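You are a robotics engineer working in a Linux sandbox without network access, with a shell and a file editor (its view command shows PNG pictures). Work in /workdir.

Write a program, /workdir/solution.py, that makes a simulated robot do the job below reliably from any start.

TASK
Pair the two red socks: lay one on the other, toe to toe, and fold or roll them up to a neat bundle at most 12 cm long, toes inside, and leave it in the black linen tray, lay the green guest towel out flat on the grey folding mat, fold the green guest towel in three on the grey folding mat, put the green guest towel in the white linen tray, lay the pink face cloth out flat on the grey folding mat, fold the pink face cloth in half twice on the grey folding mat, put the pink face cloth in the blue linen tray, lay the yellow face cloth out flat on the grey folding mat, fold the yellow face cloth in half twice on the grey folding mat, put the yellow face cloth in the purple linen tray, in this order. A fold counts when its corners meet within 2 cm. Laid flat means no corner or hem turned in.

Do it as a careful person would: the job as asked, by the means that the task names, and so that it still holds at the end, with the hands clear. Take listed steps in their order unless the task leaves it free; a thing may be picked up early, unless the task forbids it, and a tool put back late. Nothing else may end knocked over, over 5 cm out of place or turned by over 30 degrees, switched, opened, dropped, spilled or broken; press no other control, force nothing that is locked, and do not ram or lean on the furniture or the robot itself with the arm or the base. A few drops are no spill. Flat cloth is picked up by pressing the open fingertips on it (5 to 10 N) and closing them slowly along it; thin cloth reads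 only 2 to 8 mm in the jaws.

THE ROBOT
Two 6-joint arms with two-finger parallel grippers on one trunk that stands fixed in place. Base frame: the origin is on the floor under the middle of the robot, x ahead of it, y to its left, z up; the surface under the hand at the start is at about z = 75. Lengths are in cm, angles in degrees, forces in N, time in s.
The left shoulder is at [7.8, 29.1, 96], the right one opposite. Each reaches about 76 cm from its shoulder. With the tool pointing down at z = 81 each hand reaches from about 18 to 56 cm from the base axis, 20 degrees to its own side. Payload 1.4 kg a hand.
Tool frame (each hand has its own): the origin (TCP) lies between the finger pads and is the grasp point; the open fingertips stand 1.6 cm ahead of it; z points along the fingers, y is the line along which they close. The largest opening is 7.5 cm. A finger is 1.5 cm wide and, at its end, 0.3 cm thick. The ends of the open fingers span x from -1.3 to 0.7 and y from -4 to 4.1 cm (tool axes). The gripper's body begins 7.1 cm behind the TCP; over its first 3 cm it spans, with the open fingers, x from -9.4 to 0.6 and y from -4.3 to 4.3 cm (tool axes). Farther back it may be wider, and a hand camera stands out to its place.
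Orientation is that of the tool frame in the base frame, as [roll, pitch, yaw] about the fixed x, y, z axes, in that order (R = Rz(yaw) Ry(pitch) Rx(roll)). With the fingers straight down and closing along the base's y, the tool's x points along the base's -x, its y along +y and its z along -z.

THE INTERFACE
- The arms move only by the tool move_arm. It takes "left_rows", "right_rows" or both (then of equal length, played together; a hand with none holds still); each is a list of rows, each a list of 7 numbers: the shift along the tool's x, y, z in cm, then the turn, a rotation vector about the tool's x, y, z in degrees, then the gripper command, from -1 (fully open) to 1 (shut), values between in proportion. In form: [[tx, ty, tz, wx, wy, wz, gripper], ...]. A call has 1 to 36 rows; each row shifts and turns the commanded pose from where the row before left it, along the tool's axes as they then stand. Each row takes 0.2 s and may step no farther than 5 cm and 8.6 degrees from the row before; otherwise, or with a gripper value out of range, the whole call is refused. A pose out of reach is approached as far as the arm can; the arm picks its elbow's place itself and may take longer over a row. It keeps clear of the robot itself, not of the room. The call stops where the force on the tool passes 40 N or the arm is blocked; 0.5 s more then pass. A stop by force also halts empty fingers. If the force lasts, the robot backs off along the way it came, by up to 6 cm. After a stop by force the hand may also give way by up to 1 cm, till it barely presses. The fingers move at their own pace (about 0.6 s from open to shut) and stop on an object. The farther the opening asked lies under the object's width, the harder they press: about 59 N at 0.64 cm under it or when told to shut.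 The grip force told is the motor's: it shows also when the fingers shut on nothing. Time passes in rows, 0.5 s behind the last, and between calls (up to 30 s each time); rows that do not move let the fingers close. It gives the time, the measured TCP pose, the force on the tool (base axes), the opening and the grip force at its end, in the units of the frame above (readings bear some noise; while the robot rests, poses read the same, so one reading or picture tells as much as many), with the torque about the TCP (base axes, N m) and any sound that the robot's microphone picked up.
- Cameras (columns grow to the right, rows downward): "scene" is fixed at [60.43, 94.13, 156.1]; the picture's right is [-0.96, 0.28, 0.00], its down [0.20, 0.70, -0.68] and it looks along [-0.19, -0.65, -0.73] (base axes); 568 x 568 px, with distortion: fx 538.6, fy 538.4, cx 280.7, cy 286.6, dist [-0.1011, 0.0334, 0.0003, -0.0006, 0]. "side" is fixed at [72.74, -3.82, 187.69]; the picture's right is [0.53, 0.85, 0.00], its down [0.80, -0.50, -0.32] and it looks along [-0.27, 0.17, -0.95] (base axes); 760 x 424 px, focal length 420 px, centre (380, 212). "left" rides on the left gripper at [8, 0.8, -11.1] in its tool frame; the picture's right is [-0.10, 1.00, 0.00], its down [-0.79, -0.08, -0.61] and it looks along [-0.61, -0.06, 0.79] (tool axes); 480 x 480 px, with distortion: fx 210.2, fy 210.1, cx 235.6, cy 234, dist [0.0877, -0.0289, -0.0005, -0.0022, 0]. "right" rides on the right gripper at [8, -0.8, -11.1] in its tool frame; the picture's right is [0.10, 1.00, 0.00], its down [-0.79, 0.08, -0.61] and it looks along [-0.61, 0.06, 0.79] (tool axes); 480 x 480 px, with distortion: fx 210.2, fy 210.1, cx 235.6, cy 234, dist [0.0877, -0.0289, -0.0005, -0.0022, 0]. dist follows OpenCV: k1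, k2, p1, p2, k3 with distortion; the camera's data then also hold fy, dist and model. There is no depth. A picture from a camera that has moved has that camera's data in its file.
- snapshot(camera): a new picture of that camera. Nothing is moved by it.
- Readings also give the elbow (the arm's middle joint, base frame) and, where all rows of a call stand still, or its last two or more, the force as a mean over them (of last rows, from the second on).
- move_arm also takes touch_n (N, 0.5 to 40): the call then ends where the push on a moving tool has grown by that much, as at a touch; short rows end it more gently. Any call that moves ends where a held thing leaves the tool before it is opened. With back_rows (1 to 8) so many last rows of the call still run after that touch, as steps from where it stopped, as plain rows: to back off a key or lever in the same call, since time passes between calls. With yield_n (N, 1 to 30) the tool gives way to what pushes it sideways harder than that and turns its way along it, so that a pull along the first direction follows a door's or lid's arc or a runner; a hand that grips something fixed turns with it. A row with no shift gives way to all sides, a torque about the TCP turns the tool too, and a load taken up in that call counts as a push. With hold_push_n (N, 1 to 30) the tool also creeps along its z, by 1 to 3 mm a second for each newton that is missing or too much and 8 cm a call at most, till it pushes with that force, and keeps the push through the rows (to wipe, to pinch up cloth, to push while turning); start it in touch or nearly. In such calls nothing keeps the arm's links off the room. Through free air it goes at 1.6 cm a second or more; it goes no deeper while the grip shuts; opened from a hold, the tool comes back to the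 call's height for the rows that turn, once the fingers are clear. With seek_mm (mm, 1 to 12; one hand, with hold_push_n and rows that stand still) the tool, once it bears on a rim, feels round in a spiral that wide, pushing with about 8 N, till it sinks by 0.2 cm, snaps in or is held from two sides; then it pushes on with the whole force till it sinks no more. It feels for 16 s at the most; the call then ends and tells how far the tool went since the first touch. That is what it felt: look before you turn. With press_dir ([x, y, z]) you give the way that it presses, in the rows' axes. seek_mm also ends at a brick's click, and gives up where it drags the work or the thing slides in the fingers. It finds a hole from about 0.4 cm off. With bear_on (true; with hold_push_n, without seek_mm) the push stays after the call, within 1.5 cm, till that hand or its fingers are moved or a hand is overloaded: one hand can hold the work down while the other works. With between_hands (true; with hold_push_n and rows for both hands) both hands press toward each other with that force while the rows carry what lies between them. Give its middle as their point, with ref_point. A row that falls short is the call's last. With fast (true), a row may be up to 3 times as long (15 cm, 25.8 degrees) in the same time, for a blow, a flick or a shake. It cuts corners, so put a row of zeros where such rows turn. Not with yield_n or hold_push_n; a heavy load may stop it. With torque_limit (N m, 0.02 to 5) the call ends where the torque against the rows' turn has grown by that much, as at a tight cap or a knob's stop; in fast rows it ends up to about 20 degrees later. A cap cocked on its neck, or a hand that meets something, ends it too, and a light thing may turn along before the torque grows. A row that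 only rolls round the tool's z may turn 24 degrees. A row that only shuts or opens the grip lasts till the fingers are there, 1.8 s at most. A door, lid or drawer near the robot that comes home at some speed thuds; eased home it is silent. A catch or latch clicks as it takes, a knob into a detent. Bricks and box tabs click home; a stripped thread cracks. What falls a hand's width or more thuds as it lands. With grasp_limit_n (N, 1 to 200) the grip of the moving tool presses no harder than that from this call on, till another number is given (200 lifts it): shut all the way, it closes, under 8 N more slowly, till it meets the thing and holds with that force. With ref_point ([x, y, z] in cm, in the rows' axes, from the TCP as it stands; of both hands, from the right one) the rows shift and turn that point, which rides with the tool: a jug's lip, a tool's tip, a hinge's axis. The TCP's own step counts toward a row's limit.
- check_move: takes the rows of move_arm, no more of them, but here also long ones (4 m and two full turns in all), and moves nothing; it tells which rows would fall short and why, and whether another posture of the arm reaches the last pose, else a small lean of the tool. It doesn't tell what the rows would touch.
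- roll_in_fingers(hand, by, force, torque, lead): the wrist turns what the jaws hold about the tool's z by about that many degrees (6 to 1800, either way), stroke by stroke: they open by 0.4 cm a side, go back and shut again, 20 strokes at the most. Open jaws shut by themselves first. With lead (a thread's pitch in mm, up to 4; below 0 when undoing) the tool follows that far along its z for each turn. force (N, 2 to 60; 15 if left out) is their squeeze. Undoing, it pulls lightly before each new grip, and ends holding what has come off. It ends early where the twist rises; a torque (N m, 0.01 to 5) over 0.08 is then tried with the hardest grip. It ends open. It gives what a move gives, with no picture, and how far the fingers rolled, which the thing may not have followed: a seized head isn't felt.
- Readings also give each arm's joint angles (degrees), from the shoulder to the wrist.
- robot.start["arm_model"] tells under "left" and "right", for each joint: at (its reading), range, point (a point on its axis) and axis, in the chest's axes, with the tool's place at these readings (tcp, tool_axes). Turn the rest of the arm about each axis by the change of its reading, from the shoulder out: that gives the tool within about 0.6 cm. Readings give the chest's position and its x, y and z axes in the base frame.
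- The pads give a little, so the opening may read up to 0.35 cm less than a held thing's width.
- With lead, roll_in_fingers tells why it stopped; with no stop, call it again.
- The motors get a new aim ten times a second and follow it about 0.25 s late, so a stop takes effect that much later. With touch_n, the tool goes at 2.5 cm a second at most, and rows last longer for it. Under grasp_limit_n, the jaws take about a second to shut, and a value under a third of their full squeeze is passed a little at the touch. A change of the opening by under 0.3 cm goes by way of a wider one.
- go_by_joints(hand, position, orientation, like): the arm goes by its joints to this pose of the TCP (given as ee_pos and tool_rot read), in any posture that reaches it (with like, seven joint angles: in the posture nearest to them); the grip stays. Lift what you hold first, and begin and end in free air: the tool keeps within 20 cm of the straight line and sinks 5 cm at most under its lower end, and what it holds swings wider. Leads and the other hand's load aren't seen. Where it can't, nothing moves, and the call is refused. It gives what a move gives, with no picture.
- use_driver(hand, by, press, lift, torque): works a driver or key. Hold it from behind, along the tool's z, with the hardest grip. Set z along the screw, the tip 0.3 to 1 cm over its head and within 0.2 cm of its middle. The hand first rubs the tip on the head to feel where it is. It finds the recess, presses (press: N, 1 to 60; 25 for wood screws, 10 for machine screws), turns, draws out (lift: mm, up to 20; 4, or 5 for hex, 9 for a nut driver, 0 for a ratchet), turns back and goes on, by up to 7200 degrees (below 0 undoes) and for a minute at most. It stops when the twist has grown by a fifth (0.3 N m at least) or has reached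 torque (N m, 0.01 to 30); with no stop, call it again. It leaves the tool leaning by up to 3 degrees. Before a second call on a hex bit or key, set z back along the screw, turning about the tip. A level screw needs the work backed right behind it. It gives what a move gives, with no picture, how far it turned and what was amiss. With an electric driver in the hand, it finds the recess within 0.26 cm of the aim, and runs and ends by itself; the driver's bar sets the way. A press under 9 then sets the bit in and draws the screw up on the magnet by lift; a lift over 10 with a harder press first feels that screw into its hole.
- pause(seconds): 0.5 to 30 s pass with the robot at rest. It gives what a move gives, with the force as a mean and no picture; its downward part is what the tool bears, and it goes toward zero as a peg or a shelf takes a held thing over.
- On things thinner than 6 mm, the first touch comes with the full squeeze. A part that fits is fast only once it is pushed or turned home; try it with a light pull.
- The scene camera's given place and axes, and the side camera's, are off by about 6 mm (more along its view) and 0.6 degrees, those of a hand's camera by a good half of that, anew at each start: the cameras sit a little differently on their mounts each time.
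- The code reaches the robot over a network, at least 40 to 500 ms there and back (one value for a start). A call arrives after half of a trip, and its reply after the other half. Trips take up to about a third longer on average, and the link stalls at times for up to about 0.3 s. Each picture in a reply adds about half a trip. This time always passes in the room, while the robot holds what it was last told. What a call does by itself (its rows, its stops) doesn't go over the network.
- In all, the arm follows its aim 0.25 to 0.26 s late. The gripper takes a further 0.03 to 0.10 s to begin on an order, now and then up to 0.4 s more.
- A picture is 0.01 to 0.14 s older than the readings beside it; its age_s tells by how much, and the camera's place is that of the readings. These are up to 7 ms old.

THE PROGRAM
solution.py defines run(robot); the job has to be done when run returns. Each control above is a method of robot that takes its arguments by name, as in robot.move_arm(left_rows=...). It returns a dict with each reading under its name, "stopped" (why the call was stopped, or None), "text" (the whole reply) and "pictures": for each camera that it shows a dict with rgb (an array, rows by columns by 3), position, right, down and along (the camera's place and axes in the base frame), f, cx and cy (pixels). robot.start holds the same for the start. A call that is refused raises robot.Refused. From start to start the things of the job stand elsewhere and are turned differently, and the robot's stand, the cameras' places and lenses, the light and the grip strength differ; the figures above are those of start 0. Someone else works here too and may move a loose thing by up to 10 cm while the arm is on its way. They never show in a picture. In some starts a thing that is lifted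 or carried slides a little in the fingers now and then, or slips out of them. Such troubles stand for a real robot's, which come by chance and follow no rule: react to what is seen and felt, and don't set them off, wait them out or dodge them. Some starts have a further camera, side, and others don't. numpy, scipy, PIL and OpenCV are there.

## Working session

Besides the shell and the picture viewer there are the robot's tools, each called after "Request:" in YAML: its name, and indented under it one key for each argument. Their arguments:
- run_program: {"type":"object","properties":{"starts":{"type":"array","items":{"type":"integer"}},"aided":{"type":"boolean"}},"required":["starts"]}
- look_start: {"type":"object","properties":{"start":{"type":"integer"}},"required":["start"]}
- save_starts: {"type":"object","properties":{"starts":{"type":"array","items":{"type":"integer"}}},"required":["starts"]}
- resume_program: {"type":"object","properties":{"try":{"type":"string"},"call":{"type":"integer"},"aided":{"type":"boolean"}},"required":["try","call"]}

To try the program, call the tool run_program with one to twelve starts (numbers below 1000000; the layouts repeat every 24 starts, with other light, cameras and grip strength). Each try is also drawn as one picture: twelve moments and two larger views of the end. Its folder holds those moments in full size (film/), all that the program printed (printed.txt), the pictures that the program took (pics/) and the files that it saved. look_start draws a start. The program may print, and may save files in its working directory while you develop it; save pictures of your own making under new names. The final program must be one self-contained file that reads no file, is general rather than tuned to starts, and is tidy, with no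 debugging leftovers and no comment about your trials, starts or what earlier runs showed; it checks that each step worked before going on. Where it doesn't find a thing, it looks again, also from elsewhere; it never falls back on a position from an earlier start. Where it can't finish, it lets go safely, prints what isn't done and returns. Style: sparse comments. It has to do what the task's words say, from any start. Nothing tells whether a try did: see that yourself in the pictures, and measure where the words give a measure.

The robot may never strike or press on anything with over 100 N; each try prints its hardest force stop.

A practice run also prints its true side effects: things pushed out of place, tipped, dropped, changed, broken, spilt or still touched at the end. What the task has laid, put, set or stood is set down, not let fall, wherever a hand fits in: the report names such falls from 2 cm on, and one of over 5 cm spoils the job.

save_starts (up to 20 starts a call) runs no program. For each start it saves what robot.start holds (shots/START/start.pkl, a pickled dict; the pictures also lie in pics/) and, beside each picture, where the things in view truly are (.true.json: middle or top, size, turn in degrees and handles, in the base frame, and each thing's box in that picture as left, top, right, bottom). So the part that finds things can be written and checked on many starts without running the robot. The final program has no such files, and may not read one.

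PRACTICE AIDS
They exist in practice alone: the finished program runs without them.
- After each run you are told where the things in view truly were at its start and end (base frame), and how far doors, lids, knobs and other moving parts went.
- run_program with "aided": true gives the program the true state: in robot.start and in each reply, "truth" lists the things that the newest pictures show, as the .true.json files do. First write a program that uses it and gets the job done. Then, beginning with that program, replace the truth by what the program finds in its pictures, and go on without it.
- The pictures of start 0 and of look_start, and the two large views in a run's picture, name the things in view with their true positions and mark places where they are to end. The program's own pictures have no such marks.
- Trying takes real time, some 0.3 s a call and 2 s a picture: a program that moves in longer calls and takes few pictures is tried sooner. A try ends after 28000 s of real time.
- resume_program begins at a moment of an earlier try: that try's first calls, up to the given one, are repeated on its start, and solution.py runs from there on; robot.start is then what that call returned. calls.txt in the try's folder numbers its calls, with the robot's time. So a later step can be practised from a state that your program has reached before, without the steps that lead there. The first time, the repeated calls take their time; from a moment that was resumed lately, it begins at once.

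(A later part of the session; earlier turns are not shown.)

```bash
cd /workdir; cat src/f_hands.py
```

```text
# ---------------------------------------------------------------- handling cloth

HOVER = 4.0
EMPTY_GAP = 0.09
FINGER_EDGES = np.array([(x, 0.3 + 0.31 * back, -back) for back in (0, 1.6, 3.2, 5.1, 7.1) for x in (0.7, -1.3 - 0.46 * back)])
BODY_EDGES = np.array(list(itertools.product((0.6, -4.4, -9.4), (-4.8, 4.8), (-8.7, -11.7))))
TRAY_SIZES = {"black": (16.0, 16.0), "white": (30.0, 17.2), "blue": (15.8, 15.8), "purple": (15.8, 15.8)}


def spaced(points, step=7.0):
    """The polyline after its first point, with no leg longer than `step`."""
    return [p for a, b in zip(points, points[1:]) for p in np.linspace(a, b, math.ceil(norm(b - a) / step + 1e-6) + 1)[1:]]


def cheapest(plans):
    return min(plans, key=lambda plan: plan[0])


class Spot:
    """Where to pinch: one finger lands on `point`, on so many layers, the other `opening` farther toward the heading
    `out`, which may be missed by `give` degrees. The cloth there is to go to `ends`, turned by `turn`, and flipped if
    `over`. The outer finger dips by `dip` degrees, to get under the cloth's edge. `mark` is a corner to aim by, `haul`
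    how far the whole piece is drawn along first, and `least` the opening at which the fingers stop."""

    def __init__(self, point, out, give, opening, layers=1, dip=4.0, ends=None, turn=0.0, over=False, mark=None,
                 haul=(0, 0), least=0.0, slide=0.0, push=None, squeeze=9.0):
        self.point, self.out, self.give, self.opening, self.layers, self.dip = point, out, give, opening, layers, dip
        self.ends, self.turn, self.over = point if ends is None else ends, turn, over
        self.mark, self.haul, self.least, self.slide = mark, vec(*haul), least, slide
        self.push, self.squeeze = push or 3.0 + layers, squeeze
        self.gap, self.drop = opening / math.cos(math.radians(dip)), opening / 2 * math.tan(math.radians(dip))
        self.height = max(self.drop + 0.35 * (dip > 12), 0.45 * layers - 0.1 - self.drop)

    def spin(self, out):
        """How far a hand that closed along `out` has to turn."""
        return self.turn - (out - self.out) * (2 if self.over else 1)

    def choices(self, hand, crowding):
        """Fingertip places, axes, costs and closing headings."""
        off, side, lean = (a.ravel() for a in np.meshgrid(
            np.linspace(-self.give, self.give, 2 * math.ceil(self.give / 12) + 1), (90, -90),
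            (0, 7, -7, 14, -14, 21, -21, 27, 32, 37, 41)))
        out = self.out + off
        yaw, ways = out + side, np.c_[np.cos(np.radians(out)), np.sin(np.radians(out))]
        tips, Rs = raised(self.point + ways * (self.slide or self.opening / 2), MAT_Z + self.height), tipped(-ways, self.dip) @ tool_frame(yaw, lean)
        edges = np.concatenate([(FINGER_EDGES + (0, self.gap / 2, 0)) * (1, s, 1) for s in (1, -1)] + [BODY_EDGES])
        twist = wrap(yaw - heading(self.point - arm_base(hand)))
        later = twist + self.spin(out) + heading(self.point - arm_base(hand)) - heading(self.ends - arm_base(hand))
        cost = (0.5 * (off / max(self.give, 12)) ** 2 + (lean / 35) ** 2 + (twist / 200) ** 2
                + (np.maximum(np.abs(later) - 95, 0) / 40) ** 2 + crowding(tips[:, None] + edges @ Rs.swapaxes(1, 2) + 0.25 * edges * UP))
        return tips, Rs, cost, out


class Grip:
    """How a hand takes hold of a spot."""

    def __init__(self, spot, tip, axes, out):
        self.spot, self.tip, self.axes, self.out = spot, tip, axes, out
        self.ends, self.yaw = spot.ends, heading(-perp(axes[:2, 1]))

    def turned(self, share):
        """Upright axes after that share of the turn that the spot asks for."""
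        return tool_frame(self.yaw + share * self.spot.spin(self.out))


class Hands(Rig):
    """Looks at cloth and trays, pinches cloth and lets it go."""

    def __init__(self, robot):
        super().__init__(robot)
        self.trays = {colour: Tray(colour, size) for colour, size in TRAY_SIZES.items()}
        self.looks, self.other_cloth, self.missed, self.doubts = {h: 0 for h in HANDS}, [], [], 0
        self.stacked = []  # where the cloth's corners were last laid on each other

    def on_mat(self, x, y):
        return self.world.x[:2] + toward(self.world.x[2]) * x + toward(self.world.x[2] + 90) * y

    def overhang(self, pts):
        rel = (pts - self.world.x[:2]) @ rot([0, 0, self.world.x[2]])[:2, :2]
        return (np.abs(rel) - np.array(MAT_SIZE) / 2).max(-1)

    def found_trays(self):
        return [tray for tray in self.trays.values() if tray.centre is not None]

    def tray_room(self, pts):
        return np.min([np.full(pts.shape[:-1], 99.0)] + [tray.beyond(pts) for tray in self.found_trays()], 0)

    def crowding(self, edges):
        """The cost of putting a hand down, for many sets of points on it."""
        low, room = edges[..., 2] < RIM_Z + 0.5, self.tray_room(edges[..., :2])
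        cost = BLOCKED * ((low & (room < 0.6)).any(1) & (low & (room > -1.1)).any(1))
        for patch in self.other_cloth:
            solid = cv2.dilate(cv2.erode(patch.value, np.ones((5, 5))), np.ones((9, 9)))
            cost = cost + 6.0 * (low & (patch.at(edges[..., :2], solid) > 0.3)).any(1)
        return cost

    # looking

    def get_bearings(self):
        """Finds the mat, which the cameras are set by, and the trays."""
        pictures = self.robot.start["pictures"]
        if self.world.find_mat([self.mask_arms(View("scene", pictures["scene"]))]) < 0.25:
            self.travel({})
            pictures = {name: self.robot.snapshot(camera=name)["pictures"][name] for name in ("scene",) + HANDS}
            if self.world.find_mat([self.mask_arms(View(*item)) for item in pictures.items()]) < 0.12:
                raise Failed("can't find the grey folding mat")
        views = [self.view_of(name, pictures[name], tips=name in HANDS) for name in ("scene",) + HANDS]
        for tray in self.trays.values():
            self.spot_tray(tray, views[:1])

    def viewpoint(self, pts, heights):
        """The hand and pose that show these places best."""
        yaw, lean, z = (a.ravel() for a in np.meshgrid(np.arange(-150, 151, 15.0), (0, 6, 12, 19, 27, 36), heights))
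        Rs, ahead = tool_frame(yaw, lean), np.c_[np.cos(np.radians(yaw)), np.sin(np.radians(yaw))]
        camera = Rs @ vec(8, 0, -11.1 - TIP)
        near, far = ((z - TIP + camera[:, 2] - MAT_Z) * np.tan(np.radians(lean + a)) for a in (-7, 28))
        across = ahead[:, ::-1] * [-1, 1]
        u, v = ahead @ pts.T, across @ pts.T
        place = (ahead * (u.max(1) + u.min(1) - near - far)[:, None] + across * (v.max(1) + v.min(1))[:, None]) / 2
        tips = np.c_[place - camera[:, :2], z - TIP]
        cost = 0.25 * np.maximum(np.ptp(u, axis=1) - (far - near), 0) + (lean / 20) ** 2 + np.abs(heights[0] - z) / 20
        options = []
        for h in HANDS:
            turn = np.degrees(np.arccos(np.clip(((Rs * self.aim(h)[1]).sum((1, 2)) - 1) / 2, -1, 1)))
            effort = turn / 300 + np.linalg.norm(tips - self.aim(h)[0], axis=1) / 120
            total, chosen = self.choose({h: (tips, Rs, cost + effort)})
            options.append((total, h, tip_pose(tips[chosen[h]], Rs[chosen[h]])))
        return min(options, key=lambda o: o[0])[1:]

    def view_over(self, pts, heights=(104, 101, 97)):
        hand, pose = self.viewpoint(pts, heights)
        self.travel({hand: pose})
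        self.looks[hand] += 1
        return self.look(hand, tips=self.looks[hand] < 3 and self.gap(hand) > 7.3)

    def sweep(self):
        """Ever more views of the table: the fixed camera's, then those of the hands from above."""
        views = [self.look("scene")]
        yield views
        for shift in ((0, 0), (26, 18), (26, -18), (0, -34), (0, 42), (30, 40)):
            views.append(self.view_over(rectangle(self.on_mat(*shift), 0, (26, 36))))
            yield views

    def spot_tray(self, tray, views):
        score, *place = tray.locate(views, self.on_mat(12, 25), 42)
        if score > 0.2:
            tray.centre, tray.yaw = place
        return score > 0.2

    def find_tray(self, colour):
        tray, views = self.trays[colour], self.sweep()
        while True:
            for _ in range(2 * (tray.centre is not None)):
                before, view = tray.centre, self.view_over(tray.corners(3))
                seen = tray.update([view])
                self.robot.keep("tray", [view]); self.robot.say("tray", colour, seen, tray.centre, tray.yaw, self.robot.tray_error(tray))  #DEV
                if not seen:
                    break
                if norm(tray.centre - before) < 5:
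                    return tray
            if not any(self.spot_tray(tray, more) for more in views):
                raise Failed(f"can't find the {colour} linen tray")

    def search(self, colour):
        """Pieces of that colour anywhere on the table."""
        middle = self.on_mat(8, 8)
        for views in self.sweep():
            found = [o for o in Patch(views, colour, middle, 58, CLOTH_Z + 1, 0.5).outlines(20)
                     if 12 < o.centre[0] < 82 and o.centre[1] < middle[1] + 52]
            if found:
                return found
        raise Failed(f"can't find anything {colour}")

    def survey(self, colour, around=None, z=CLOTH_Z):
        """Whole outlines of the pieces of that colour, looked for first around the given places."""
        for attempt in range(3):
            if around is None or attempt:
                found = self.search(colour)
                around = np.concatenate([o.pts for o in found if o.area > 0.3 * found[0].area])
            views, centre, focus = [], (around.max(0) + around.min(0)) / 2, around
            for _ in range(3):
                views.append(self.view_over(focus))
                found = Patch(views, colour, centre, 40, z).outlines()
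                found = [o for o in found if o.area > 0.25 * found[0].area and o.distance(around).min() < 20]
                hidden = [o.hidden for o in found if len(o.hidden) > 3]
                if not hidden:
                    break
                focus = np.concatenate([h + d for h in hidden for d in rectangle(vec(0, 0), 0, (10, 10))])
            if found:
                self.other_cloth = [Patch(views, c, centre, 40, CLOTH_Z, 0.5) for c in CLOTH_COLOURS if c != colour]
                for tray in self.found_trays():
                    if tray.beyond(found[0].pts).min() < 8:
                        tray.update(views, 0.4)
                self.robot.keep(colour, views, found)  #DEV
                return found
        raise Failed(f"can't get a look at anything {colour}")

    # pinching

    def misses(self, point):
        return sum(norm(point - p) < 4.5 for p in self.missed)

    def plan_pinch(self, spots):
        """The cost, and each hand's grip."""
        choices = {h: spot.choices(h, self.crowding) for h, spot in spots.items()}
        cost, chosen = self.choose({h: c[:3] for h, c in choices.items()}, rise=HOVER)
        return cost, {h: Grip(spots[h], choices[h][0][i], choices[h][1][i], choices[h][3][i]) for h, i in chosen.items()}

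    def reach_down(self, outline, grips, hover):
        """Sets the open fingers down after a close look at each spot. False if the cloth has moved or they are stopped."""
        if self.travel({h: tip_pose(g.tip + hover * UP, g.axes) for h, g in grips.items()}):
            self.missed += [g.spot.point for g in grips.values()]
            return False
        downs, patch = {}, outline.patch
        for h, g in grips.items():
            close = Patch([self.look(h, own=False)], patch.colour, g.tip[:2], 8, patch.z)
            shift, off = patch.shift_to(close, g.tip[:2])
            self.robot.keep("close", close.views); self.robot.say("close", h, shift, off, "yaw/lean", g.yaw, math.degrees(math.acos(min(1, -g.axes[2, 2]))))  #DEV
            if off > 0.15 or norm(shift) > 2.7:
                shift, self.doubts = 0 * shift, self.doubts + 1
                if self.doubts < 3:
                    return False
            self.command[h] = self.reading(h)
            downs[h] = [(*tip_pose(g.tip + at(shift, hover * t), g.axes), jaws(g.spot.gap)) for t in (0.75, 0.47, 0.2, 0)]
        self.doubts = 0
        if self.play(downs) or any(g.spot.dip > 12 and self.tip(h)[2] > g.tip[2] + 1.4 for h, g in grips.items()):
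            self.missed += [g.spot.point for g in grips.values()]
            self.let_go(grips)
            return False
        self.robot.say("down", *[x for h in grips for x in (self.tip(h), self.force(h))])  #DEV
        return True

    def bear_down(self, tracks, push, **options):
        """Plays tracks that press on the cloth, and notes where that has left the hands."""
        why = self.play(tracks, onward=2, hold_push_n=push, **options)
        for h in tracks:
            p = self.reading(h)[0]
            self.command[h] = at((p + self.command[h][0]) / 2, p[2] - 0.4), self.command[h][1]
        return why

    def nip(self, grips):
        """The outer finger sweeps the edge up against the inner one."""
        tracks, shares = {}, np.r_[0, 0, 0, np.linspace(0, 1, 6 + 3 * any(g.spot.dip > 12 for g in grips.values())), 1, 1, 1]
        for h, g in grips.items():
            (p, R), grip = self.aim(h), self.grip[h]
            sweep, fall = -toward(g.out) * (g.spot.dip != 0) * g.spot.opening / 2, max(g.spot.drop - 0.15 * g.spot.layers, 0.0)
            tracks[h] = [(p + at(sweep * a, -min(abs(g.spot.drop) * a, fall)), R, grip + (jaws(g.spot.least) - grip) * b)
                         for a, b in zip(shares[1:], shares)]
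        return self.bear_down(tracks, max(g.spot.push for g in grips.values()), grasp_limit_n=g.spot.squeeze)

    def scoop(self, grips):
        """The outer finger slides in under all layers, like a spatula, before the jaws close."""
        (h, g), = grips.items()
        (p, R), slide = self.aim(h), at(toward(g.out), 0) * g.spot.slide
        track = [(p - slide * t, R, self.grip[h]) for t in np.r_[0, 0, 0, np.linspace(0, 1, 7), 1]]
        why = self.bear_down({h: track}, self.robot.vary("spush", 3.0), press_dir=[float(v) for v in -R[2]])
        self.robot.say("slid", self.tip(h) - g.tip, self.force(h)); self.robot.track("slid", h); self.robot.extra_look(grips)  #DEV
        closing = np.r_[np.linspace(self.grip[h], jaws(0.3), 6)[1:], [jaws(0.3)] * 3]
        return why or self.play({h: [(*self.aim(h), grip) for grip in closing]}, grasp_limit_n=g.spot.squeeze)

    def pinch(self, outline, grips, hover=HOVER):
        """Takes the grips. False, with open hands, if missed."""
        if not self.reach_down(outline, grips, hover):
            return False
        why = self.scoop(grips) if any(g.spot.slide for g in grips.values()) else self.nip(grips)
        for h, g in grips.items():
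            g.tip = self.tip(h)
        self.robot.pinched(grips)  #DEV
        if not why and self.holding(grips):
            self.missed = []
            return True
        self.missed += [g.spot.point for h, g in grips.items() if why or not self.holding([h])]
        self.let_go(grips)
        return False

    def holding(self, hands):
        return all(self.grip[h] > 0.85 and self.gap(h) > EMPTY_GAP and self.now[h + "_gripper_force"] > 2 for h in hands)

    def let_go(self, hands, opening=3.0, away=None, rise=5.0):
        """Opens the fingers, draws each hand `away` level with the cloth, and lifts it along its pads."""
        paths, grips = {}, {}
        for h in hands:
            (p, R), shift = self.aim(h), away[h] if away else vec(0, 0)
            back = rise * (UP - R[:, 1] * R[2, 1]) / (1 - R[2, 1] ** 2)
            paths[h] = [(p + TIP * R[:, 2] + at(shift * a, 0) + back * b, R) for a, b in ((0.5, 0), (1, 0.06), (1, 0.3), (1, 0.65), (1, 1))]
            grips[h] = min(self.grip[h], jaws(opening + self.gap(h) * (self.grip[h] > 0.85)))
        ways = self.route(paths)[1]
        self.play({h: [(*pose, grips[h]) for pose in [self.aim(h)] * 2 + ways[h]] for h in hands}, onward=2)

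    def stand_down(self):
        """Sets down whatever is still held and takes the hands out of the way."""
        for h in HANDS:
            if self.holding([h]):
                tip, place = self.tip(h), self.on_mat(0, 12 * SIDE[h])
                way = [tip, at(tip, max(tip[2], CRUISE_Z)), at(place, CRUISE_Z), at(place, MAT_Z + 3)]
                way = way if self.overhang(tip[:2]) > 0 else [tip, at(tip, MAT_Z + 3)]
                self.go(self.route({h: [(p, self.aim(h)[1]) for p in spaced(way)]})[1], 2.0, onward=4)
            if self.grip[h] > 0.85 or self.tip(h)[2] < CRUISE_Z - 5:
                self.let_go([h], 7.0)
        self.travel({})
```

```bash
cd /workdir; cat src/g_cloth.py src/j_job.py src/dev.py src/x_dev.py
```

```text
# ---------------------------------------------------------------- laying out

CORNER_BITE = 3.0  # from a corner's tip to the inner finger


class Linen:
    def __init__(self, colour, kind, size, tray):
        self.colour, self.name, self.size, self.tray = colour, f"{colour} {kind}", size, tray
        self.diagonal = math.hypot(*size)


class Spreader(Hands):
    """Opens crumpled cloth and lays it flat on the mat."""

    def corner_spot(self, corner, give, **more):
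        bite = CORNER_BITE + 0.8 * self.misses(corner.point)
        if any(norm(corner.point - p) < 4 for p in self.stacked) and not self.misses(corner.point):
            # with the outer finger clear of the mat only the top layer is swept up
            more.update(layers=2, dip=-3.0, push=3.0)
        return Spot(corner.point - bite * toward(corner.out), corner.out, give, bite + 0.6, **more)

    def pair_spots(self, left, right):
        """Spots for two corners, with the turn that brings each to point outward when the cloth is laid."""
        spots, turn = {}, wrap(self.world.x[2] + 90 - heading(left.point - right.point))
        for h, c in zip(HANDS, (left, right)):
            out = wrap(SIDE[h] * (c.out + turn) - 90) + 90
            twist = SIDE[h] * ((125 if out > 60 else -55) - out)
            spots[h] = self.corner_spot(c, 40, ends=self.on_mat(0, 12 * SIDE[h]), turn=turn + twist)
        return spots

    def any_hold(self, outline, bound_for=None):
        """Grips for one hand wherever the piece can be reached."""
        inner = outline.cells[::max(1, len(outline.cells) // 40)]
        spots = [Spot(p, heading(p - outline.centre), 90, 4.5, 2, 0.0) for p in inner[outline.distance(inner) > 1.0]]
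        hands = [h for h in HANDS if bound_for is None or norm(bound_for - arm_base(h)) < 62] or HANDS
        plans = [(*self.plan_pinch({h: s}), s.point) for s in spots for h in hands]
        cost, grips, _ = min(plans, key=lambda p: p[0] + 3 * self.misses(p[2]) - norm(p[2] - outline.centre) / 10,
                             default=(BLOCKED, None, None))
        if cost >= BLOCKED:
            raise Failed(f"can't reach the {outline.patch.colour} cloth")
        return grips

    def next_hold(self, linen, outline, expected, spent, pairs):
        """The grips, for one hand or two, that promise to open the cloth most; `spent` places were just held together."""
        (long, short), options = linen.size, []
        rated = [(c, c.chance(expected) * 0.5 ** self.misses(c.point)) for c in outline.corners()]
        self.robot.oracle(linen, rated, expected)  #DEV
        for i, (a, chance) in enumerate(rated):
            worth = 0.12 * chance + 0.001 * norm(a.point - outline.centre) * 0.5 ** self.misses(a.point)
            options += [(worth, {h: self.corner_spot(a, 60)}) for h in HANDS]
            for b, its_chance in rated[:i * pairs]:
                d = norm(a.point - b.point)
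                on_edge = outline.distance(np.linspace(a.point, b.point, 12)).max() < 2.5
                worth = 0.3 if d > long + 1.5 else 1.0 if d > long - 4 and on_edge else 0.45 if d > short + 1.5 else 0.35
                if long > short + 5 and d < short + 1.5:
                    worth = 0.05 if on_edge and d > short - 4 else 0.2
                if all(any(norm(c.point - p) < 4 for p in spent) for c in (a, b)):
                    worth *= 0.3
                if d > 12:
                    options += [(worth * chance * its_chance, self.pair_spots(*pair)) for pair in ((a, b), (b, a))]
        best = (0.003, None)
        for worth, spots in sorted(options, key=lambda o: -o[0]):
            if worth <= best[0]:
                break
            cost, grips = self.plan_pinch(spots)
            if len(spots) == 2:
                cost += (wrap(heading(spots["left"].point - spots["right"].point) - 90) / 70) ** 2
            if cost < BLOCKED:
                best = max(best, (worth / (1 + 0.08 * cost + (cost / 5) ** 4), grips), key=lambda o: o[0])
        return best[1] or self.any_hold(outline)

    def drape(self, grips, length, lanes=(0, -3, 3), ways=range(0, 360, 15)):
        """Lets cloth hang from one hand and lays it on the mat, trailing. Returns where its two ends should be."""
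        (hand, grip), = grips.items()
        best = (1e9,)
        for way, share, x, y in itertools.product(ways, (1.0, 0.85, 0.7), lanes, (-8, -4, 0, 4, 8)):
            half = toward(way) * share * (length - 2) / 2
            ends = self.on_mat(x, y) + np.array([-half, half])
            own = np.linalg.norm(ends - arm_base(hand), axis=1)
            both = np.linalg.norm(ends[np.argsort(-ends[:, 1])] - [arm_base(h) for h in HANDS], axis=1)
            beyond = np.r_[self.overhang(ends) + 1, own - 55, 24 - own, both - 52, 23 - ends[:, 0], 2 * (5 - self.tray_room(ends))]
            cost = (np.maximum(beyond, 0).sum() + 14 * (1 - share) + 3 * toward(way)[0] ** 2 + abs(x - lanes[0]) / 3
                    + norm(ends[0] - grip.tip[:2]) / 40)
            best = min(best, (cost, way, ends), key=lambda o: o[0])
        _, way, (tail, head) = best
        facing = heading(head - arm_base(hand)) + wrap(way + 90 - heading(head - arm_base(hand)), 180)
        top = at(tail - 2 * toward(way), MAT_Z + length - 1)
        up = spaced([grip.tip, grip.tip + 5 * UP, at(grip.tip + 0.2 * (top - grip.tip), MAT_Z + 18), top])
        down = spaced([top, at(head - 2 * toward(way), MAT_Z + 2.5), at(head, MAT_Z + 1.2)])
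        twist = wrap(facing - heading(head - arm_base(hand))) - wrap(grip.yaw - heading(grip.tip[:2] - arm_base(hand)))
        frames = [tool_frame(heading(p[:2] - arm_base(hand)) + wrap(grip.yaw - heading(grip.tip[:2] - arm_base(hand))) + t * twist)
                  for p, t in zip(up, np.linspace(0, 1, len(up)))]
        self.carry({hand: list(zip(up + down, frames + [tool_frame(facing)] * len(down)))}, 4.5)
        self.let_go(grips)
        return [head + 2 * toward(way), tail]

    def berth(self, span, depth):
        """Where on the mat to set down the middle between two hands that hold the near edge."""
        room = max(0.0, (MAT_SIZE[1] - span) / 2 - 3.7)
        x, y = (5.6 if span > 30 else 5.0) - depth / 2, np.clip(-self.world.x[1], -room, room)
        while y > -room - 1.7 and self.tray_room(self.on_mat(x, y + span / 2)) < (5.3 if span > 30 else 14.5):
            y -= 0.25
        return at(self.on_mat(x, y), MAT_Z + 0.9)

    def abreast(self, grips, middles, spans, shares=1):
        """Paths for two hands, by the points between them, their distance and the share of the turn made."""
        angle = heading(grips["left"].tip - grips["right"].tip)
        turn, (spans, shares) = wrap(self.world.x[2] + 90 - angle), (np.broadcast_to(a, len(middles)) for a in (spans, shares))
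        return {h: [(m + at(toward(angle + t * turn), 0) * s * SIDE[h] / 2, grips[h].turned(t))
                    for m, s, t in zip(middles, spans, shares)] for h in HANDS}

    def hoist(self, grips, top, span):
        """Lifts cloth with both hands till it hangs across the robot's front."""
        start = (grips["left"].tip + grips["right"].tip) / 2
        up = spaced([start, start + 4 * UP, at(start + 0.3 * (top - start), MAT_Z + 16), top], 6)
        self.carry(self.abreast(grips, up, span, np.linspace(0, 1, len(up))), 4.0)

    def spread(self, grips, width, depth):
        """Lifts cloth by two corners, draws it taut and lays it down trailing. Returns where those corners lie."""
        span, behind = norm(grips["left"].tip - grips["right"].tip) - 1.0, at(toward(self.world.x[2]), 0)
        top = self.berth(max(span, width - 4), depth) + behind * (depth + 0.5) + UP * (depth - 0.5)
        self.hoist(grips, top, span)
        if self.holding(HANDS):
            self.carry(self.abreast(grips, [top] * 3, np.linspace(span, math.hypot(width, depth) - 2, 4)[1:]), 1.0, touch_n=5.0)
            span = norm(self.tip("left") - self.tip("right")) - 0.8
        self.robot.say("taut", span, self.gap("left"), self.gap("right"))  #DEV
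        span = min(span, MAT_SIZE[1] - 6.5)
        end = self.berth(max(span, width - 4), depth)
        self.carry(self.abreast(grips, [top] + spaced([top, end + 3 * behind + 1.5 * UP, end], 6), span))
        held = [self.tip(h)[:2] + toward(self.world.x[2] + 125 * SIDE[h]) * 2 for h in HANDS if self.holding([h])]
        self.let_go(HANDS, 2.4, {h: toward(self.world.x[2] + 145 * SIDE[h]) * self.robot.vary("comb", 2.6) for h in HANDS})
        return held

    def clear_mat(self):
        """Moves aside other linen that has strayed onto the mat. False if there is none."""
        for patch in self.other_cloth:
            for piece in patch.outlines(30):
                if (self.overhang(piece.cells) < 0.3).sum() * patch.cell ** 2 > 6:
                    piece = self.survey(patch.colour, piece.pts)[0]
                    place = min((self.on_mat(*p) for p in ((0, -34), (27, -20), (27, 6))), key=lambda p: norm(p - piece.centre))
                    grips = self.any_hold(piece, place)
                    self.robot.say("clear", patch.colour, piece.centre, place)  #DEV
                    if self.pinch(piece, grips):
                        (h, grip), = grips.items()
                        way = spaced([grip.tip, grip.tip + 24 * UP, at(place, MAT_Z + 24), at(place, MAT_Z + 5)])
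                        self.carry({h: [(p, grip.turned(0)) for p in way]})
                        self.let_go(grips)
                    return True
        return False

    def lies_flat(self, linen, outline, slack):
        quad = outline.quad()
        self.robot.note("flat", linen, outline)  #DEV
        return (outline.misfit(quad) < 0.98 + slack and off_square(quad, linen.size) < 1.5 + 2 * slack
                and self.overhang(quad).max() < 1.5)

    def lay_out(self, linen, afresh):
        """Brings the linen flat onto the mat, `afresh` even if it seems to lie so, and returns its outline."""
        expected, spent, two_handed, folded = self.stacked * afresh, [], 0, afresh
        around = self.world.mat(shrink=3) if afresh else None
        for turn in range(50):
            outline = self.survey(linen.colour, around)[0]
            around = outline.pts
            if turn % 4 < 2 and self.overhang(outline.centre) < 0 and self.clear_mat():
                continue
            if not afresh and self.lies_flat(linen, outline, np.interp(turn, (6, 24), (0, 0.5))):
                return outline
            self.robot.fresh()  #DEV
            self.stacked = expected if afresh or folded and outline.area < 0.62 * np.prod(linen.size) else []
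            grips = self.next_hold(linen, outline, expected, spent, two_handed < 4 + 4 * (outline.area > 0.88 * np.prod(linen.size)))
            self.robot.say("hold", *[x for h, g in grips.items() for x in (h, g.spot.point, g.out, g.spot.turn)])  #DEV
            if self.pinch(outline, grips):
                two_handed, afresh, around = (two_handed + 1) * (len(grips) == 2), False, self.world.mat(shrink=3)
                expected = self.spread(grips, *linen.size) if two_handed else self.drape(grips, linen.diagonal)
                spent = expected if two_handed else []
                if self.stacked and not two_handed:
                    expected = expected[:1]
        raise Failed(f"the {linen.name} won't lie flat")
# ---------------------------------------------------------------- the job

LINENS = (Linen("green", "guest towel", (39.3, 25.2), "white"), Linen("pink", "face cloth", (24.5, 24.5), "blue"),
          Linen("yellow", "face cloth", (24.5, 24.5), "purple"))


def run(robot):
    valet = Valet(robot)
    steps = [("pairing the red socks and leaving them in the black tray", valet.do_socks)]
    steps += [(f"folding the {linen.name} and putting it in the {linen.tray} tray", functools.partial(valet.do_linen, linen))
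              for linen in LINENS]
    try:
        valet.get_bearings()
        while steps:
            steps[0][1]()
            steps.pop(0)
    except (Failed, Upset, robot.Refused) as trouble:
        print(f"Stopped: {trouble}. Not done: {'; '.join(name for name, _ in steps)}.")
    valet.stand_down()
import os, pickle, time, json, traceback
class TimeUp(BaseException): pass
TRAYNAME={'black':'linen sock','white':'linen towel','blue':'linen pink','purple':'linen yellow'}
def plain(v):
    if isinstance(v,np.ndarray): return np.round(v,2).tolist()
    if isinstance(v,(np.floating,float)): return round(float(v),3)
    if isinstance(v,(np.integer,np.bool_)): return v.item()
    if isinstance(v,dict): return {k:plain(x) for k,x in v.items()}
    if isinstance(v,(list,tuple)): return [plain(x) for x in v]
    return v
def fold_error(stage,C,quad):
    """oracle: how far corners that should meet are apart"""
    C=C[:,:2]; D=np.linalg.norm(C[:,None]-C,axis=-1)
    if stage=='half': return min(max(D[0,1],D[2,3]),max(D[1,2],D[0,3]))
    if stage=='quarter': return D.max()
    if stage=='third': return np.linalg.norm(quad[:,None]-C,axis=-1).min(1).max()
    pairs=[(0,1),(2,3)] if D[0,1]+D[2,3]<D[1,2]+D[0,3] and abs(D[0,1]-25)<4 else [(1,2),(3,0)]
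    d=np.sort(np.linalg.norm(C[:,None]-quad,axis=-1).min(1)); return max(d[1],abs(d[2]-13),abs(d[3]-13))
class Tap:
    """dev only: records every call"""
    def __init__(self, robot, cap=1e9):
        self.r=robot; self.start=robot.start; self.Refused=robot.Refused; self.t0=time.time(); self.time=robot.start.get('time_s',0); self.cap=cap
        self.f=open('log.pkl','wb'); self.out=open('say.txt','w'); self.n=0; self.P={}; self.V={}; self.plan={}
        self.no=int(os.getcwd().split('start')[-1].split('_')[0]); self.T={}; self.take(robot.start); self.k=0; self.rng=np.random.default_rng(self.no+int(self.t0)%1000*1000)
        self.use_oracle=False
    def take(self,r):
        k=0
        for t in r.get('truth',[]):
            n=t['name']
            if n=='red sock': n+=str(k); k+=1
            self.T[n]=t
    def __getattr__(self, name):
        def call(**kw):
            if time.time()-self.t0>self.cap: raise TimeUp()
            r=getattr(self.r,name)(**kw); self.n+=1
            self.take(r)
            if 'time_s' in r: self.time=r['time_s']
            pickle.dump((name,kw,{k:v for k,v in r.items() if k!='pictures'},time.time()-self.t0),self.f); self.f.flush()
            if name=='move_arm':
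                w=[l for l in r['text'].split('\n') if not l.startswith(('time_s','left_','right_','chest','left joints allow','right joints allow','stops so far')) and 'changed by as much' not in l]
                if w: self.say('   !',' | '.join(w).replace(', approached as far as the arm can','')[:200])
            return r
        return call
    def say(self,*a):
        f=lambda x:np.round(x,2 if np.size(x)==1 else 1).tolist() if isinstance(x,(np.ndarray,float,np.floating)) else x
        print('[#%d %.0f/%.0f]'%(self.n,self.time,time.time()-self.t0),*[str(f(x)).replace(', ',',') for x in a],file=self.out,flush=True)
    def off(self):
        return at(self.rig.world.x[:2]-np.array(self.T['grey folding mat']['top'][:2]),0)
    def true(self,name,key='own_corners'):
        return np.array(self.T[name][key])+self.off() if name in self.T and 'grey folding mat' in self.T else None
    def tray_error(self,tray):
        t=self.true(TRAYNAME[tray.colour],'top')
        return None if t is None else tray.centre-t[:2]
    def keep(self,tag,views,found=(),**more):
        self.k+=1; os.makedirs('v',exist_ok=True)
        vs=[]
        for view in views:
            d={k:v for k,v in view.__dict__.items() if k not in('ch','free')}; d['free']=np.packbits(view.free>0.5); d['cast']=self.rig.world.cast.get(view.name); vs.append(d)
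        pickle.dump(dict(views=vs,mat=self.rig.world.x[:3].copy(),T=dict(self.T),n=self.n,pts=[o.pts for o in found],z=found[0].patch.z if found else 75.7,**more),open('v/%03d_%s.pkl'%(self.k,tag),'wb'))
    def extra_look(self,hands,cam=None):
        if self.P.get('extra'):
            for h in ([cam] if cam else hands): self.keep('extra',[self.rig.look(h,own=False)])
    def vary(self,name,*options,names=None):
        if name in self.P: return self.P[name]
        if name not in self.V:
            i=self.rng.integers(len(options)); self.V[name]=(i,names[i] if names else options[i])
        return options[self.V[name][0]]
    def fresh(self,*names):
        self.V={k:v for k,v in self.V.items() if names and k not in names}
    def result(self,**kw):
        kw.update(k=self.k,no=self.no,n=self.n,t=self.time,V={k:v[1] for k,v in self.V.items()})
        print(json.dumps(plain(kw)),file=open('res.jsonl','a'))
    def oracle(self,linen,rated,known):
        C=self.true(linen.name)
        if C is None: return self.say('   cand',[round(p,2) for c,p in rated if p>0.15])
        pickle.dump((self.k,linen.colour,known),open('known.pkl','ab'))
        d=[np.linalg.norm(C[:,:2]-c.point,axis=1).min() for c,_ in rated]
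        self.say('   cand',[(round(p,2),round(float(x),1)) for (c,p),x in zip(rated,d) if p>0.15 or x<2])
    def pinched(self,grips):
        f=self.rig; self.say('shut',*[x for h in grips for x in (f.tip(h),f.force(h),f.gap(h),f.now[h+'_gripper_force'])])
        for h,g in grips.items():
            self.result(what='pinch',hand=h,gap=f.gap(h),tip=g.tip,point=g.spot.point,out=g.out,opening=g.spot.opening,dip=g.spot.dip,layers=g.spot.layers,force=f.force(h),height=g.spot.height,over=g.spot.over,lean=math.degrees(math.acos(min(1,-g.axes[2,2]))))
    def planned(self,stage,linen,outline,cost,grips,way):
        self.say('PLAN',stage,cost,list(grips or ()),way,{k:v[1] for k,v in self.V.items()})
        self.plan=dict(colour=linen.colour,q0=outline.quad(),C0=self.true(linen.name),way=way,cost=cost,k0=self.k,grips={h:(g.spot.point,g.spot.ends,g.out) for h,g in (grips or {}).items()})
    def note(self,stage,linen,outline,verdict=None,**more):
        q=outline.quad(); C=self.true(linen.name); err=None; t=self.T.get(linen.name,{})
        if C is not None and stage not in('flat','again'):
            err=fold_error({'stowed':'third' if linen.colour=='green' else 'quarter'}.get(stage,stage.split('_')[-1]),C,q)
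        self.say('NOTE',stage,verdict,sides(q),'misfit',outline.misfit(q),'off',off_square(q,more.get('size',linen.size)),'err',err,t.get('lies_open'),t.get('top_z'),C)
        tray=self.rig.trays[linen.tray]
        self.result(what=stage,name=linen.name,C=C,quad=q,misfit=outline.misfit(q),err=err,verdict=verdict,open=t.get('lies_open'),top=t.get('top_z'),
                    tray=(tray.centre,tray.yaw),F=self.true(linen.name,'corners'),**(self.plan if stage!='flat' else {}),**more)
        if self.use_oracle and err is not None: return err<self.use_oracle+1.8*(linen.colour=='green') or stage=='stowed'
        return verdict
    def own(self,colour):
        return self.true({'green':'green guest towel','pink':'pink face cloth','yellow':'yellow face cloth'}.get(colour,'x'))
    def drifted(self,outline,grips,shifts):
        C,C0=self.own(outline.patch.colour),self.plan.get('C0')
        if C is None or C0 is None: return
        for h,g in grips.items():
            i=np.linalg.norm(C0[:,:2]-g.spot.mark,axis=1).argmin(); d=(C-C0)[i,:2]-g.spot.haul
            self.say('drift true',h,d,'seen',shifts.get(h)); self.result(what='drift',true=d,seen=shifts.get(h),haul=g.spot.haul,way=self.plan['way'],hand=h,outline=C0[i,:2]-g.spot.mark)
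    def ended(self,outline,grips):
        self.result(what='ended',C=self.own(outline.patch.colour),tips={h:self.rig.tip(h) for h in grips},gaps={h:self.rig.gap(h) for h in grips},colour=outline.patch.colour)
    def corner_looks(self,outline,ways):
        if not self.P.get('corners'): return
        q=outline.quad()
        for way in ways:
            k=corner_facing(q,way); v=self.rig.view_over(rectangle(q[k]+3*unit(q.mean(0)-q[k]),0,(3,3)),(90,93,87))
            self.keep('corner',[v],[outline],quad=q,corner=k)
    def track(self,tag,h):
        C=self.own(self.plan.get('colour'))
        if C is None: return
        self.say('TRACK',tag,'spread %.1f'%np.linalg.norm(C[:,None]-C,axis=-1).max(),C-self.rig.tip(h) if tag!='stowed' else C-at(C.mean(0),75.4))
        self.result(what='track',tag=tag,C=C,tip=self.rig.tip(h),colour=self.plan['colour'])
    def socks(self,stage,outline):
        T=None
        if 'red sock1' in self.T: T=np.array([np.r_[self.true('red sock%d'%k),[self.true('red sock%d'%k,'neck')]] for k in (0,1)])
        self.say('SOCKS',stage,outline.area,outline.length(),None if T is None else np.linalg.norm(T[0]-T[1],axis=1))
        self.result(what='sock'+stage,T=T,area=outline.area,length=outline.length(),centre=outline.centre,F=[self.true('red sock%d'%k,'corners') for k in (0,1)] if T is not None else None)
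def run(robot):
    tap=Tap(robot,CAP); f=Valet(tap); tap.rig=f; tap.use_oracle=ORACLE; tap.P.update(FIXED)
    try:
        f.get_bearings()
        tap.say('trays',*[x for t in f.found_trays() for x in (t.colour,t.centre,tap.tray_error(t))])
        for name,job in [('socks',f.do_socks)]+[(L.name,functools.partial(f.do_linen,L)) for L in (LINENS[1:]+LINENS[:1] if tap.no in LATE else LINENS)]:
            try: tap.say('JOB',name); job(); tap.say('DONE',name)
            except Exception: tap.say('FAILED',traceback.format_exc()[-600:]); f.stand_down()
        f.stand_down(); tap.say('END')
    except (Exception,TimeUp): tap.say('ABORT',traceback.format_exc()[-300:])
CAP=4000; ORACLE=2.4; FIXED=dict(extra=1,corners=1,sockslack=2.5); LATE=(1,97,99,104,115)
```

```bash
cd /workdir; cat src/h_fold.py
```

```text
# ---------------------------------------------------------------- folding and putting away

BITE = 2.6  # from the cloth's edge to the inner finger
LAYER = 0.55
SKEWS = (10, 30, 45, 60, 75)  # how far from square to the edge the fingers may close on a corner
HAUL_Z, HAUL_SLACK = 12.0, 4.9  # a towel hauled at this height trails by that much


def arcs(grips, height, arc, count=9):
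    """For each grip the way over to where it ends, `height` above the mat."""
    paths = {}
    for h, g in grips.items():
        start = g.tip + at(g.spot.haul, 0)
        way = at(g.ends, MAT_Z + height) - start
        paths[h] = [(start + way * (1 - math.cos(t)) / 2 + UP * arc * norm(way) / 2 * math.sin(t), g.turned(t / math.pi))
                    for t in np.linspace(0, math.pi, count + 1)[1:]]
        if norm(g.spot.haul):
            lifts = [(g.tip + UP * 7 + at(unit(way) * 2.5, 0), 0), (start + UP * HAUL_Z + at(unit(way) * HAUL_SLACK, 0), 0),
                     (start + UP * 7.5 + at(unit(way) * 3.2, 0), 0.15)]
            paths[h][:count // 3 - 1] = [(p, g.turned(t)) for p, t in lifts]
    return paths


def corner_facing(quad, way):
    return int((quad @ way).argmax())


class Folder(Spreader):
    """Folds linen and lays it into its tray."""

    def plan_over(self, spots):
        """Cost and grips for turning these spots over, with either hand at each."""
        plans = []
        for hands in (HANDS, HANDS[::-1]):
            cost, grips = self.plan_pinch(dict(zip(hands, spots)))
            plans.append((cost if cost >= BLOCKED else cost + self.route(arcs(grips, 1.2, 0.6, 3))[0], grips))
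        return cheapest(plans)

    def plan_fold(self, quad, k, goals, layers=1, haul=0.0):
        """Cost, grips and outward heading for laying the corners of side k on their goals, after a haul toward that side."""
        (a, b, c, d), out, across = np.roll(quad, -k, 0), outward(quad)[k], unit(goals[1] - goals[0])
        best = (9 * BLOCKED, None)
        for skews in sorted(itertools.product(SKEWS, repeat=2), key=sum):
            if sum(skews) / 40 >= best[0]:
                break
            spots = []
            for s, corner, goal, mark, skew in zip((1, -1), (a, b), goals, (d, c), skews):
                bite = BITE + 0.4 * self.misses(corner)
                spots.append(Spot(corner + bite * (s * unit(b - a) - out), heading(out) - s * skew, 6,
                                  bite / np.abs(toward(skew)).max() + 1.0, layers, 4.0 if layers == 1 else 18.0,
                                  goal + bite * (s * across - perp(across)) + haul * out, 2 * s * skew, True, mark, haul * out))
            cost, grips = self.plan_over(spots)
            best = cheapest([best, (cost + sum(skews) / 40, grips)])
        return (*best, out)

    def plan_narrow_fold(self, quad, way, crease):
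        """The same for one hand and the short, double side that faces `way`; it is taken near its open corner."""
        k = side_facing(quad, way)
        (a, b, c, d), out = np.roll(quad, -k, 0), outward(quad)[k]
        corner, along, goal = min(((a, unit(b - a), d), (b, unit(a - b), c)), key=lambda end: end[0] @ crease)
        bite, inset = BITE + 0.1 + 0.4 * self.misses(corner), self.robot.vary("inset", 2.2, 3.2)
        spot = Spot(corner + inset * along - bite * out, heading(out), 6, bite + 1.0, 2, 18.0,
                    goal + (inset - self.robot.vary("wide", 0.3, 0.9)) * along + (bite - self.robot.vary("past", 0.4, 0.9)) * out,
                    over=True, mark=goal, least=0.25)
        return (*self.plan_over([spot]), out)

    def drift(self, outline, grips):
        """How far the cloth under each hand's goal has been dragged, seen with the flap in the air."""
        cameras = list(grips) + ["scene"] * any(norm(g.spot.haul) > 0 for g in grips.values())
        views, shifts = [self.look(name, **({"own": False} if name in HANDS else {})) for name in cameras], {}
        for h, g in grips.items():
            close = Patch(views if len(views) > len(grips) else views[cameras.index(h):][:1], outline.patch.colour,
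                          g.spot.mark + g.spot.haul, 6, outline.patch.z)
            close.origin = close.origin - g.spot.haul
            shift, off = outline.patch.shift_to(close, g.spot.mark, 3.5 + 1.5 * (norm(g.spot.haul) > 0))
            self.robot.say("drift", h, shift, off, close.seen.mean())  #DEV
            if off < 0.08 and close.at(rectangle(g.spot.mark, 0, (3, 3)), close.seen.astype(np.float32)).min() > 0.5:
                shifts[h] = shift
        self.robot.keep("drift", views); self.robot.drifted(outline, grips, shifts)  #DEV
        return {h: at(shifts.get(h, next(iter(shifts.values()), (0, 0))), 0) for h in grips}

    def turn_over(self, outline, grips, height, arc):
        if not self.pinch(outline, grips):
            return False
        paths = arcs(grips, height, arc)
        if all(g.spot.mark is not None for g in grips.values()):
            self.carry({h: path[:-3] for h, path in paths.items()}, 2.5)
            paths = {h: [(p + shift, R) for p, R in paths[h][-3:]] for h, shift in self.drift(outline, grips).items()}
        self.carry(paths, 2.5)
        self.robot.say("over", *[x for h in grips for x in (self.tip(h) - paths[h][-1][0], self.force(h), self.gap(h))]); self.robot.ended(outline, grips)  #DEV
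        self.robot.extra_look(grips)  #DEV
        self.let_go(grips, 3.0)
        self.stacked = [g.spot.mark + g.spot.haul for g in grips.values() if g.spot.mark is not None]
        return True

    def inspect(self, linen, around, size, layers, stage):
        """The piece's outline, if it is a neat rectangle of that size."""
        outline = self.survey(linen.colour, around, CLOTH_Z + 0.25 * (layers - 1))[0]
        quad = outline.quad()
        neat = outline.misfit(quad) < 1.2 + self.slack and off_square(quad, size) < 1.8 + self.slack
        neat = self.robot.note(stage, linen, outline, neat, size=size)  #DEV
        if not neat:
            raise Upset(f"the {linen.name} lies askew")
        return outline

    def fold(self, linen, outline, plan, layers, sizes, stage):
        """Makes the fold that `plan` finds for the piece's corners. Returns the outline and the way the crease faces."""
        self.robot.fresh()  #DEV
        for _ in range(4):
            cost, grips, crease = plan(outline.quad())
            self.robot.planned(stage, linen, outline, cost, grips, crease)  #DEV
            if cost >= BLOCKED:
                break
            if self.turn_over(outline, grips, 0.75 + LAYER * layers[0], 0.55 + 0.05 * (len(grips) == 1)):
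                middle = np.mean([g.ends for g in grips.values()], 0)
                hauled = outline.pts + next(iter(grips.values())).spot.haul
                return self.inspect(linen, hauled[(hauled - middle) @ crease < 11], sizes[1], layers[1], stage), crease
            outline = self.inspect(linen, outline.pts, sizes[0], layers[0], "again")
        raise Upset(f"can't get hold of the {linen.name}")

    def fold_in_four(self, linen, outline):
        """Returns the outline, its size and layers, and the ways that the sides face by which it may be lifted, with a cost."""
        whole, half, quarter = (np.divide(linen.size, parts) for parts in ((1, 1), (1, 2), (2, 2)))
        side = toward(self.world.x[2] + 90)

        def first(quad):
            # set off toward the side that stays put, the top layer comes out even when it has gone round the second fold
            k = side_facing(quad, toward(self.world.x[2]))
            goals = np.roll(quad, -k, 0)[:1:-1] + self.robot.vary("tuck", 1.0, 1.3) * side + self.robot.vary("short", 0.0, 0.3) * outward(quad)[k]
            return self.plan_fold(quad, k, goals)

        def second(quad):
            plans = [self.plan_narrow_fold(quad, s * side, crease) for s in (-1, 1)]
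            return plans[0] if plans[0][0] < BLOCKED else plans[1]

        outline, crease = self.fold(linen, outline, first, (1, 2), (whole, half), "half")
        self.robot.corner_looks(outline, [-crease + s * side for s in (1, -1)])  #DEV
        outline, spine = self.fold(linen, outline, second, (2, 4), (half, quarter), "quarter")
        self.robot.corner_looks(outline, [-crease - spine])  #DEV
        return outline, quarter, 4, ((-spine, 0.0), (-crease, 1.5), (spine, 4.0), (crease, 5.0))

    def fold_in_three(self, linen, outline):
        whole, part, third = (np.multiply(linen.size, (share, 1)) for share in (1, 2 / 3, 1 / 3))
        inward = toward(self.world.x[2] - math.copysign(90, self.world.x[1]))

        def haul(quad, k, flap):
            """How far to draw the towel in for both hands to reach its outer end, with the crease still on the mat."""
            ends = (quad - self.on_mat(0, 0)) @ inward
            return min(max(np.abs(quad[:, 1]).max() - 17, 4.0), MAT_SIZE[1] / 2 - 2 - (ends.max() - flap))

        def first(quad):
            k = side_facing(quad, inward)
            a, b, c, d = np.roll(quad, -k, 0)
            goals = np.array([d, c]) + outward(quad)[k] * (third[0] + self.robot.vary("short", 0.8))
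            return self.plan_fold(quad, k, goals, 1, haul(quad, k, third[0] - 0.4))

        def second(quad):
            plans = []
            for layers, way in ((1, -crease), (2, crease)):
                k = side_facing(quad, way)
                goals = np.roll(quad, -k, 0)[:1:-1] + outward(quad)[k] * self.robot.vary("short", 0.3)
                plans.append(self.plan_fold(quad, k, goals, layers, haul(quad, k, third[0]) * (layers - 1)))
                if plans[-1][0] < BLOCKED:
                    break
            return plans[-1]

        outline, crease = self.fold(linen, outline, first, (1, 2), (whole, part), "part")
        outline, spine = self.fold(linen, outline, second, (2, 3), (part, third), "third")
        self.robot.corner_looks(outline, [-spine + s * perp(spine) for s in (1, -1)])  #DEV
        return outline, third, 3, ((perp(spine), 0.0), (-perp(spine), 0.0))

    def plan_stow(self, quad, handles, layers, tray):
        """Cost, grips, the heading along which to lay the piece into the tray, and how much of it hangs."""
        plans, k = [], sides(quad).argmax()
        lie = heading(quad[(k + 1) % 4] - quad[k] + quad[(k + 2) % 4] - quad[(k + 3) % 4])
        for (facing, penalty), dip, side in itertools.product(handles, (42, 34, 26), range(0, 4, 1 + (tray.size[0] > tray.size[1]))):
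            k, penalty = side_facing(quad, facing), penalty + (42 - dip) / 10
            edge, out, opening = np.roll(quad, -k, 0)[:2].mean(0), outward(quad)[k], 6.0 * toward(dip)[0]
            shortest, bite = wrap(tray.yaw + 90 * side - lie), self.robot.vary("sbite", 4.0, 4.6) + 0.4 * self.misses(edge)
            for h, turn in itertools.product(HANDS, (shortest, shortest - math.copysign(360, shortest))):
                spot = Spot(edge - bite * out, heading(out), 8, opening, layers, dip, turn=turn, slide=bite + 1 - opening / 2)
                way = heading(out) + turn
                spot.ends = tray.centre + rot([0, 0, turn])[:2, :2] @ (spot.point - quad.mean(0)) + self.robot.vary("ahead", 0.3) * toward(way)
                if abs(turn) < 230 and norm(spot.ends - arm_base(h)) < 70 and all(penalty < plan[0] for plan in plans):
                    cost, grips = self.plan_pinch({h: spot})
                    R, hang = grips[h].turned(1), ((spot.point - quad) @ out).max()
                    cost += 2 * self.route({h: [(at(spot.ends - toward(way) * hang, MAT_Z + hang + 5), R),
                                                (at(spot.ends, MAT_Z + 1.5), tipped(toward(way), -20) @ R)]})[0]
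                    plans.append((cost + penalty + abs(turn) / 180, grips, way, hang))
        return cheapest(plans + [(99.0, None, 0.0, 0.0)])

    def moved_tray(self, hand, tray):
        """How far the tray has been turned, if it was moved, judged from the hand that hovers over it and the fixed camera."""
        centre, yaw = tray.centre, tray.yaw
        views = [self.look(hand), self.look("scene")]
        seen = tray.update(views)
        self.robot.keep("recheck", views); self.robot.say("recheck", seen, tray.centre - centre, self.robot.tray_error(tray))  #DEV
        if not seen or norm(tray.centre - centre) < 2.5:
            tray.centre, tray.yaw = centre, yaw
        return wrap(tray.yaw - yaw, 90)

    def lay_in(self, grips, tray, way, hang, layers):
        """Peels the piece off the mat, carries it hanging and lays it into the tray, trailing."""
        (h, grip), = grips.items()
        back, top = at(toward(grip.out + 180), 0), MAT_Z + hang + 5.5
        drag, ends = self.robot.vary("drag", 0.5) + hang / 25, grip.ends - tray.centre
        peel = self.robot.vary("peel", 0.6)
        up = [grip.tip + (peel * back + UP) * hang * t for t in (0.3, 0.6, 0.9)]
        over = spaced([up[-1], at(up[-1], top), at(grip.ends - toward(way) * (hang + drag - 1), top)])
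        shares = np.r_[[0] * len(up), np.linspace(0, 1, len(over))]
        self.carry({h: [(p, grip.turned(t)) for p, t in zip(up + over, shares)]}, 3.5)
        turn = self.moved_tray(h, tray)
        self.robot.track("hang", h)  #DEV
        ahead, R = at(toward(way + turn), 0), rot([0, 0, turn]) @ grip.turned(1)
        R2 = tipped(ahead[:2], -self.robot.vary("tilt", 20)) @ R
        end = at(tray.centre, MAT_Z + 0.6 + 0.25 * layers) + rot([0, 0, turn]) @ at(ends, 0)
        run, fall = ahead * (hang + drag - 1), UP * (hang - 1)
        down = [(at(end - run, top), R)] + [(end - run * (1 - t - 0.3 * t * (1 - t)) + fall * (1 - t + 0.3 * t * (1 - t)),
                                             between((end, R), (end, R2), t)[1]) for t in np.linspace(0, 1, 6)]
        self.carry({h: down}, 2.0)
        self.robot.say("in", self.tip(h) - end, self.force(h), self.gap(h)); self.robot.track("laid", h); self.robot.extra_look(grips)  #DEV
        self.let_go(grips, self.robot.vary("open", 2.0, 3.5))

    def stow(self, linen, outline, size, layers, handles):
        tray = self.find_tray(linen.tray)
        self.robot.fresh()  #DEV
        for _ in range(4):
            cost, grips, way, hang = self.plan_stow(outline.quad(), handles, layers, tray)
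            self.robot.planned("stow", linen, outline, cost, grips, toward(way))  #DEV
            if cost >= 2 * BLOCKED:
                raise Failed(f"can't bring the {linen.name} to the {linen.tray} linen tray")
            self.robot.say("handle", *[x for g in grips.values() for x in (g.out, g.spot.dip, g.spot.turn)])  #DEV
            if self.pinch(outline, grips):
                self.stacked = []
                self.robot.track("shut", *grips); self.robot.extra_look(grips)  #DEV
                self.lay_in(grips, tray, way, hang, layers)
                outline = self.inspect(linen, tray.corners(), size, layers, "stowed")
                self.robot.track("stowed", *grips); self.robot.say("placed", (outline.centre - tray.centre) @ toward(way), (outline.centre - tray.centre) @ toward(way + 90), tray.beyond(outline.pts).max())  #DEV
                self.robot.corner_looks(outline, [toward(way + a) for a in (45, -45)] if layers == 3 else [toward(way + 45 * np.sign(cross(*[handles[i][0] for i in (0, 1)])))])  #DEV
                if tray.beyond(outline.pts).max() < 1.0 + self.slack:
                    return
                break
            outline = self.inspect(linen, outline.pts, size, layers, "again")
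        raise Upset(f"the {linen.name} isn't in its tray")

    def do_linen(self, linen):
        fold = self.fold_in_three if linen.size[0] > linen.size[1] else self.fold_in_four
        for attempt, self.slack in enumerate((0.0, 0.0, 0.0, 0.3, 0.6, 1.0)):
            try:
                return self.stow(linen, *fold(linen, self.lay_out(linen, attempt > 0)))
            except Upset as upset:
                self.robot.say("UPSET", upset)  #DEV
                self.stand_down()
        raise Failed(f"the {linen.name} won't fold neatly")
```

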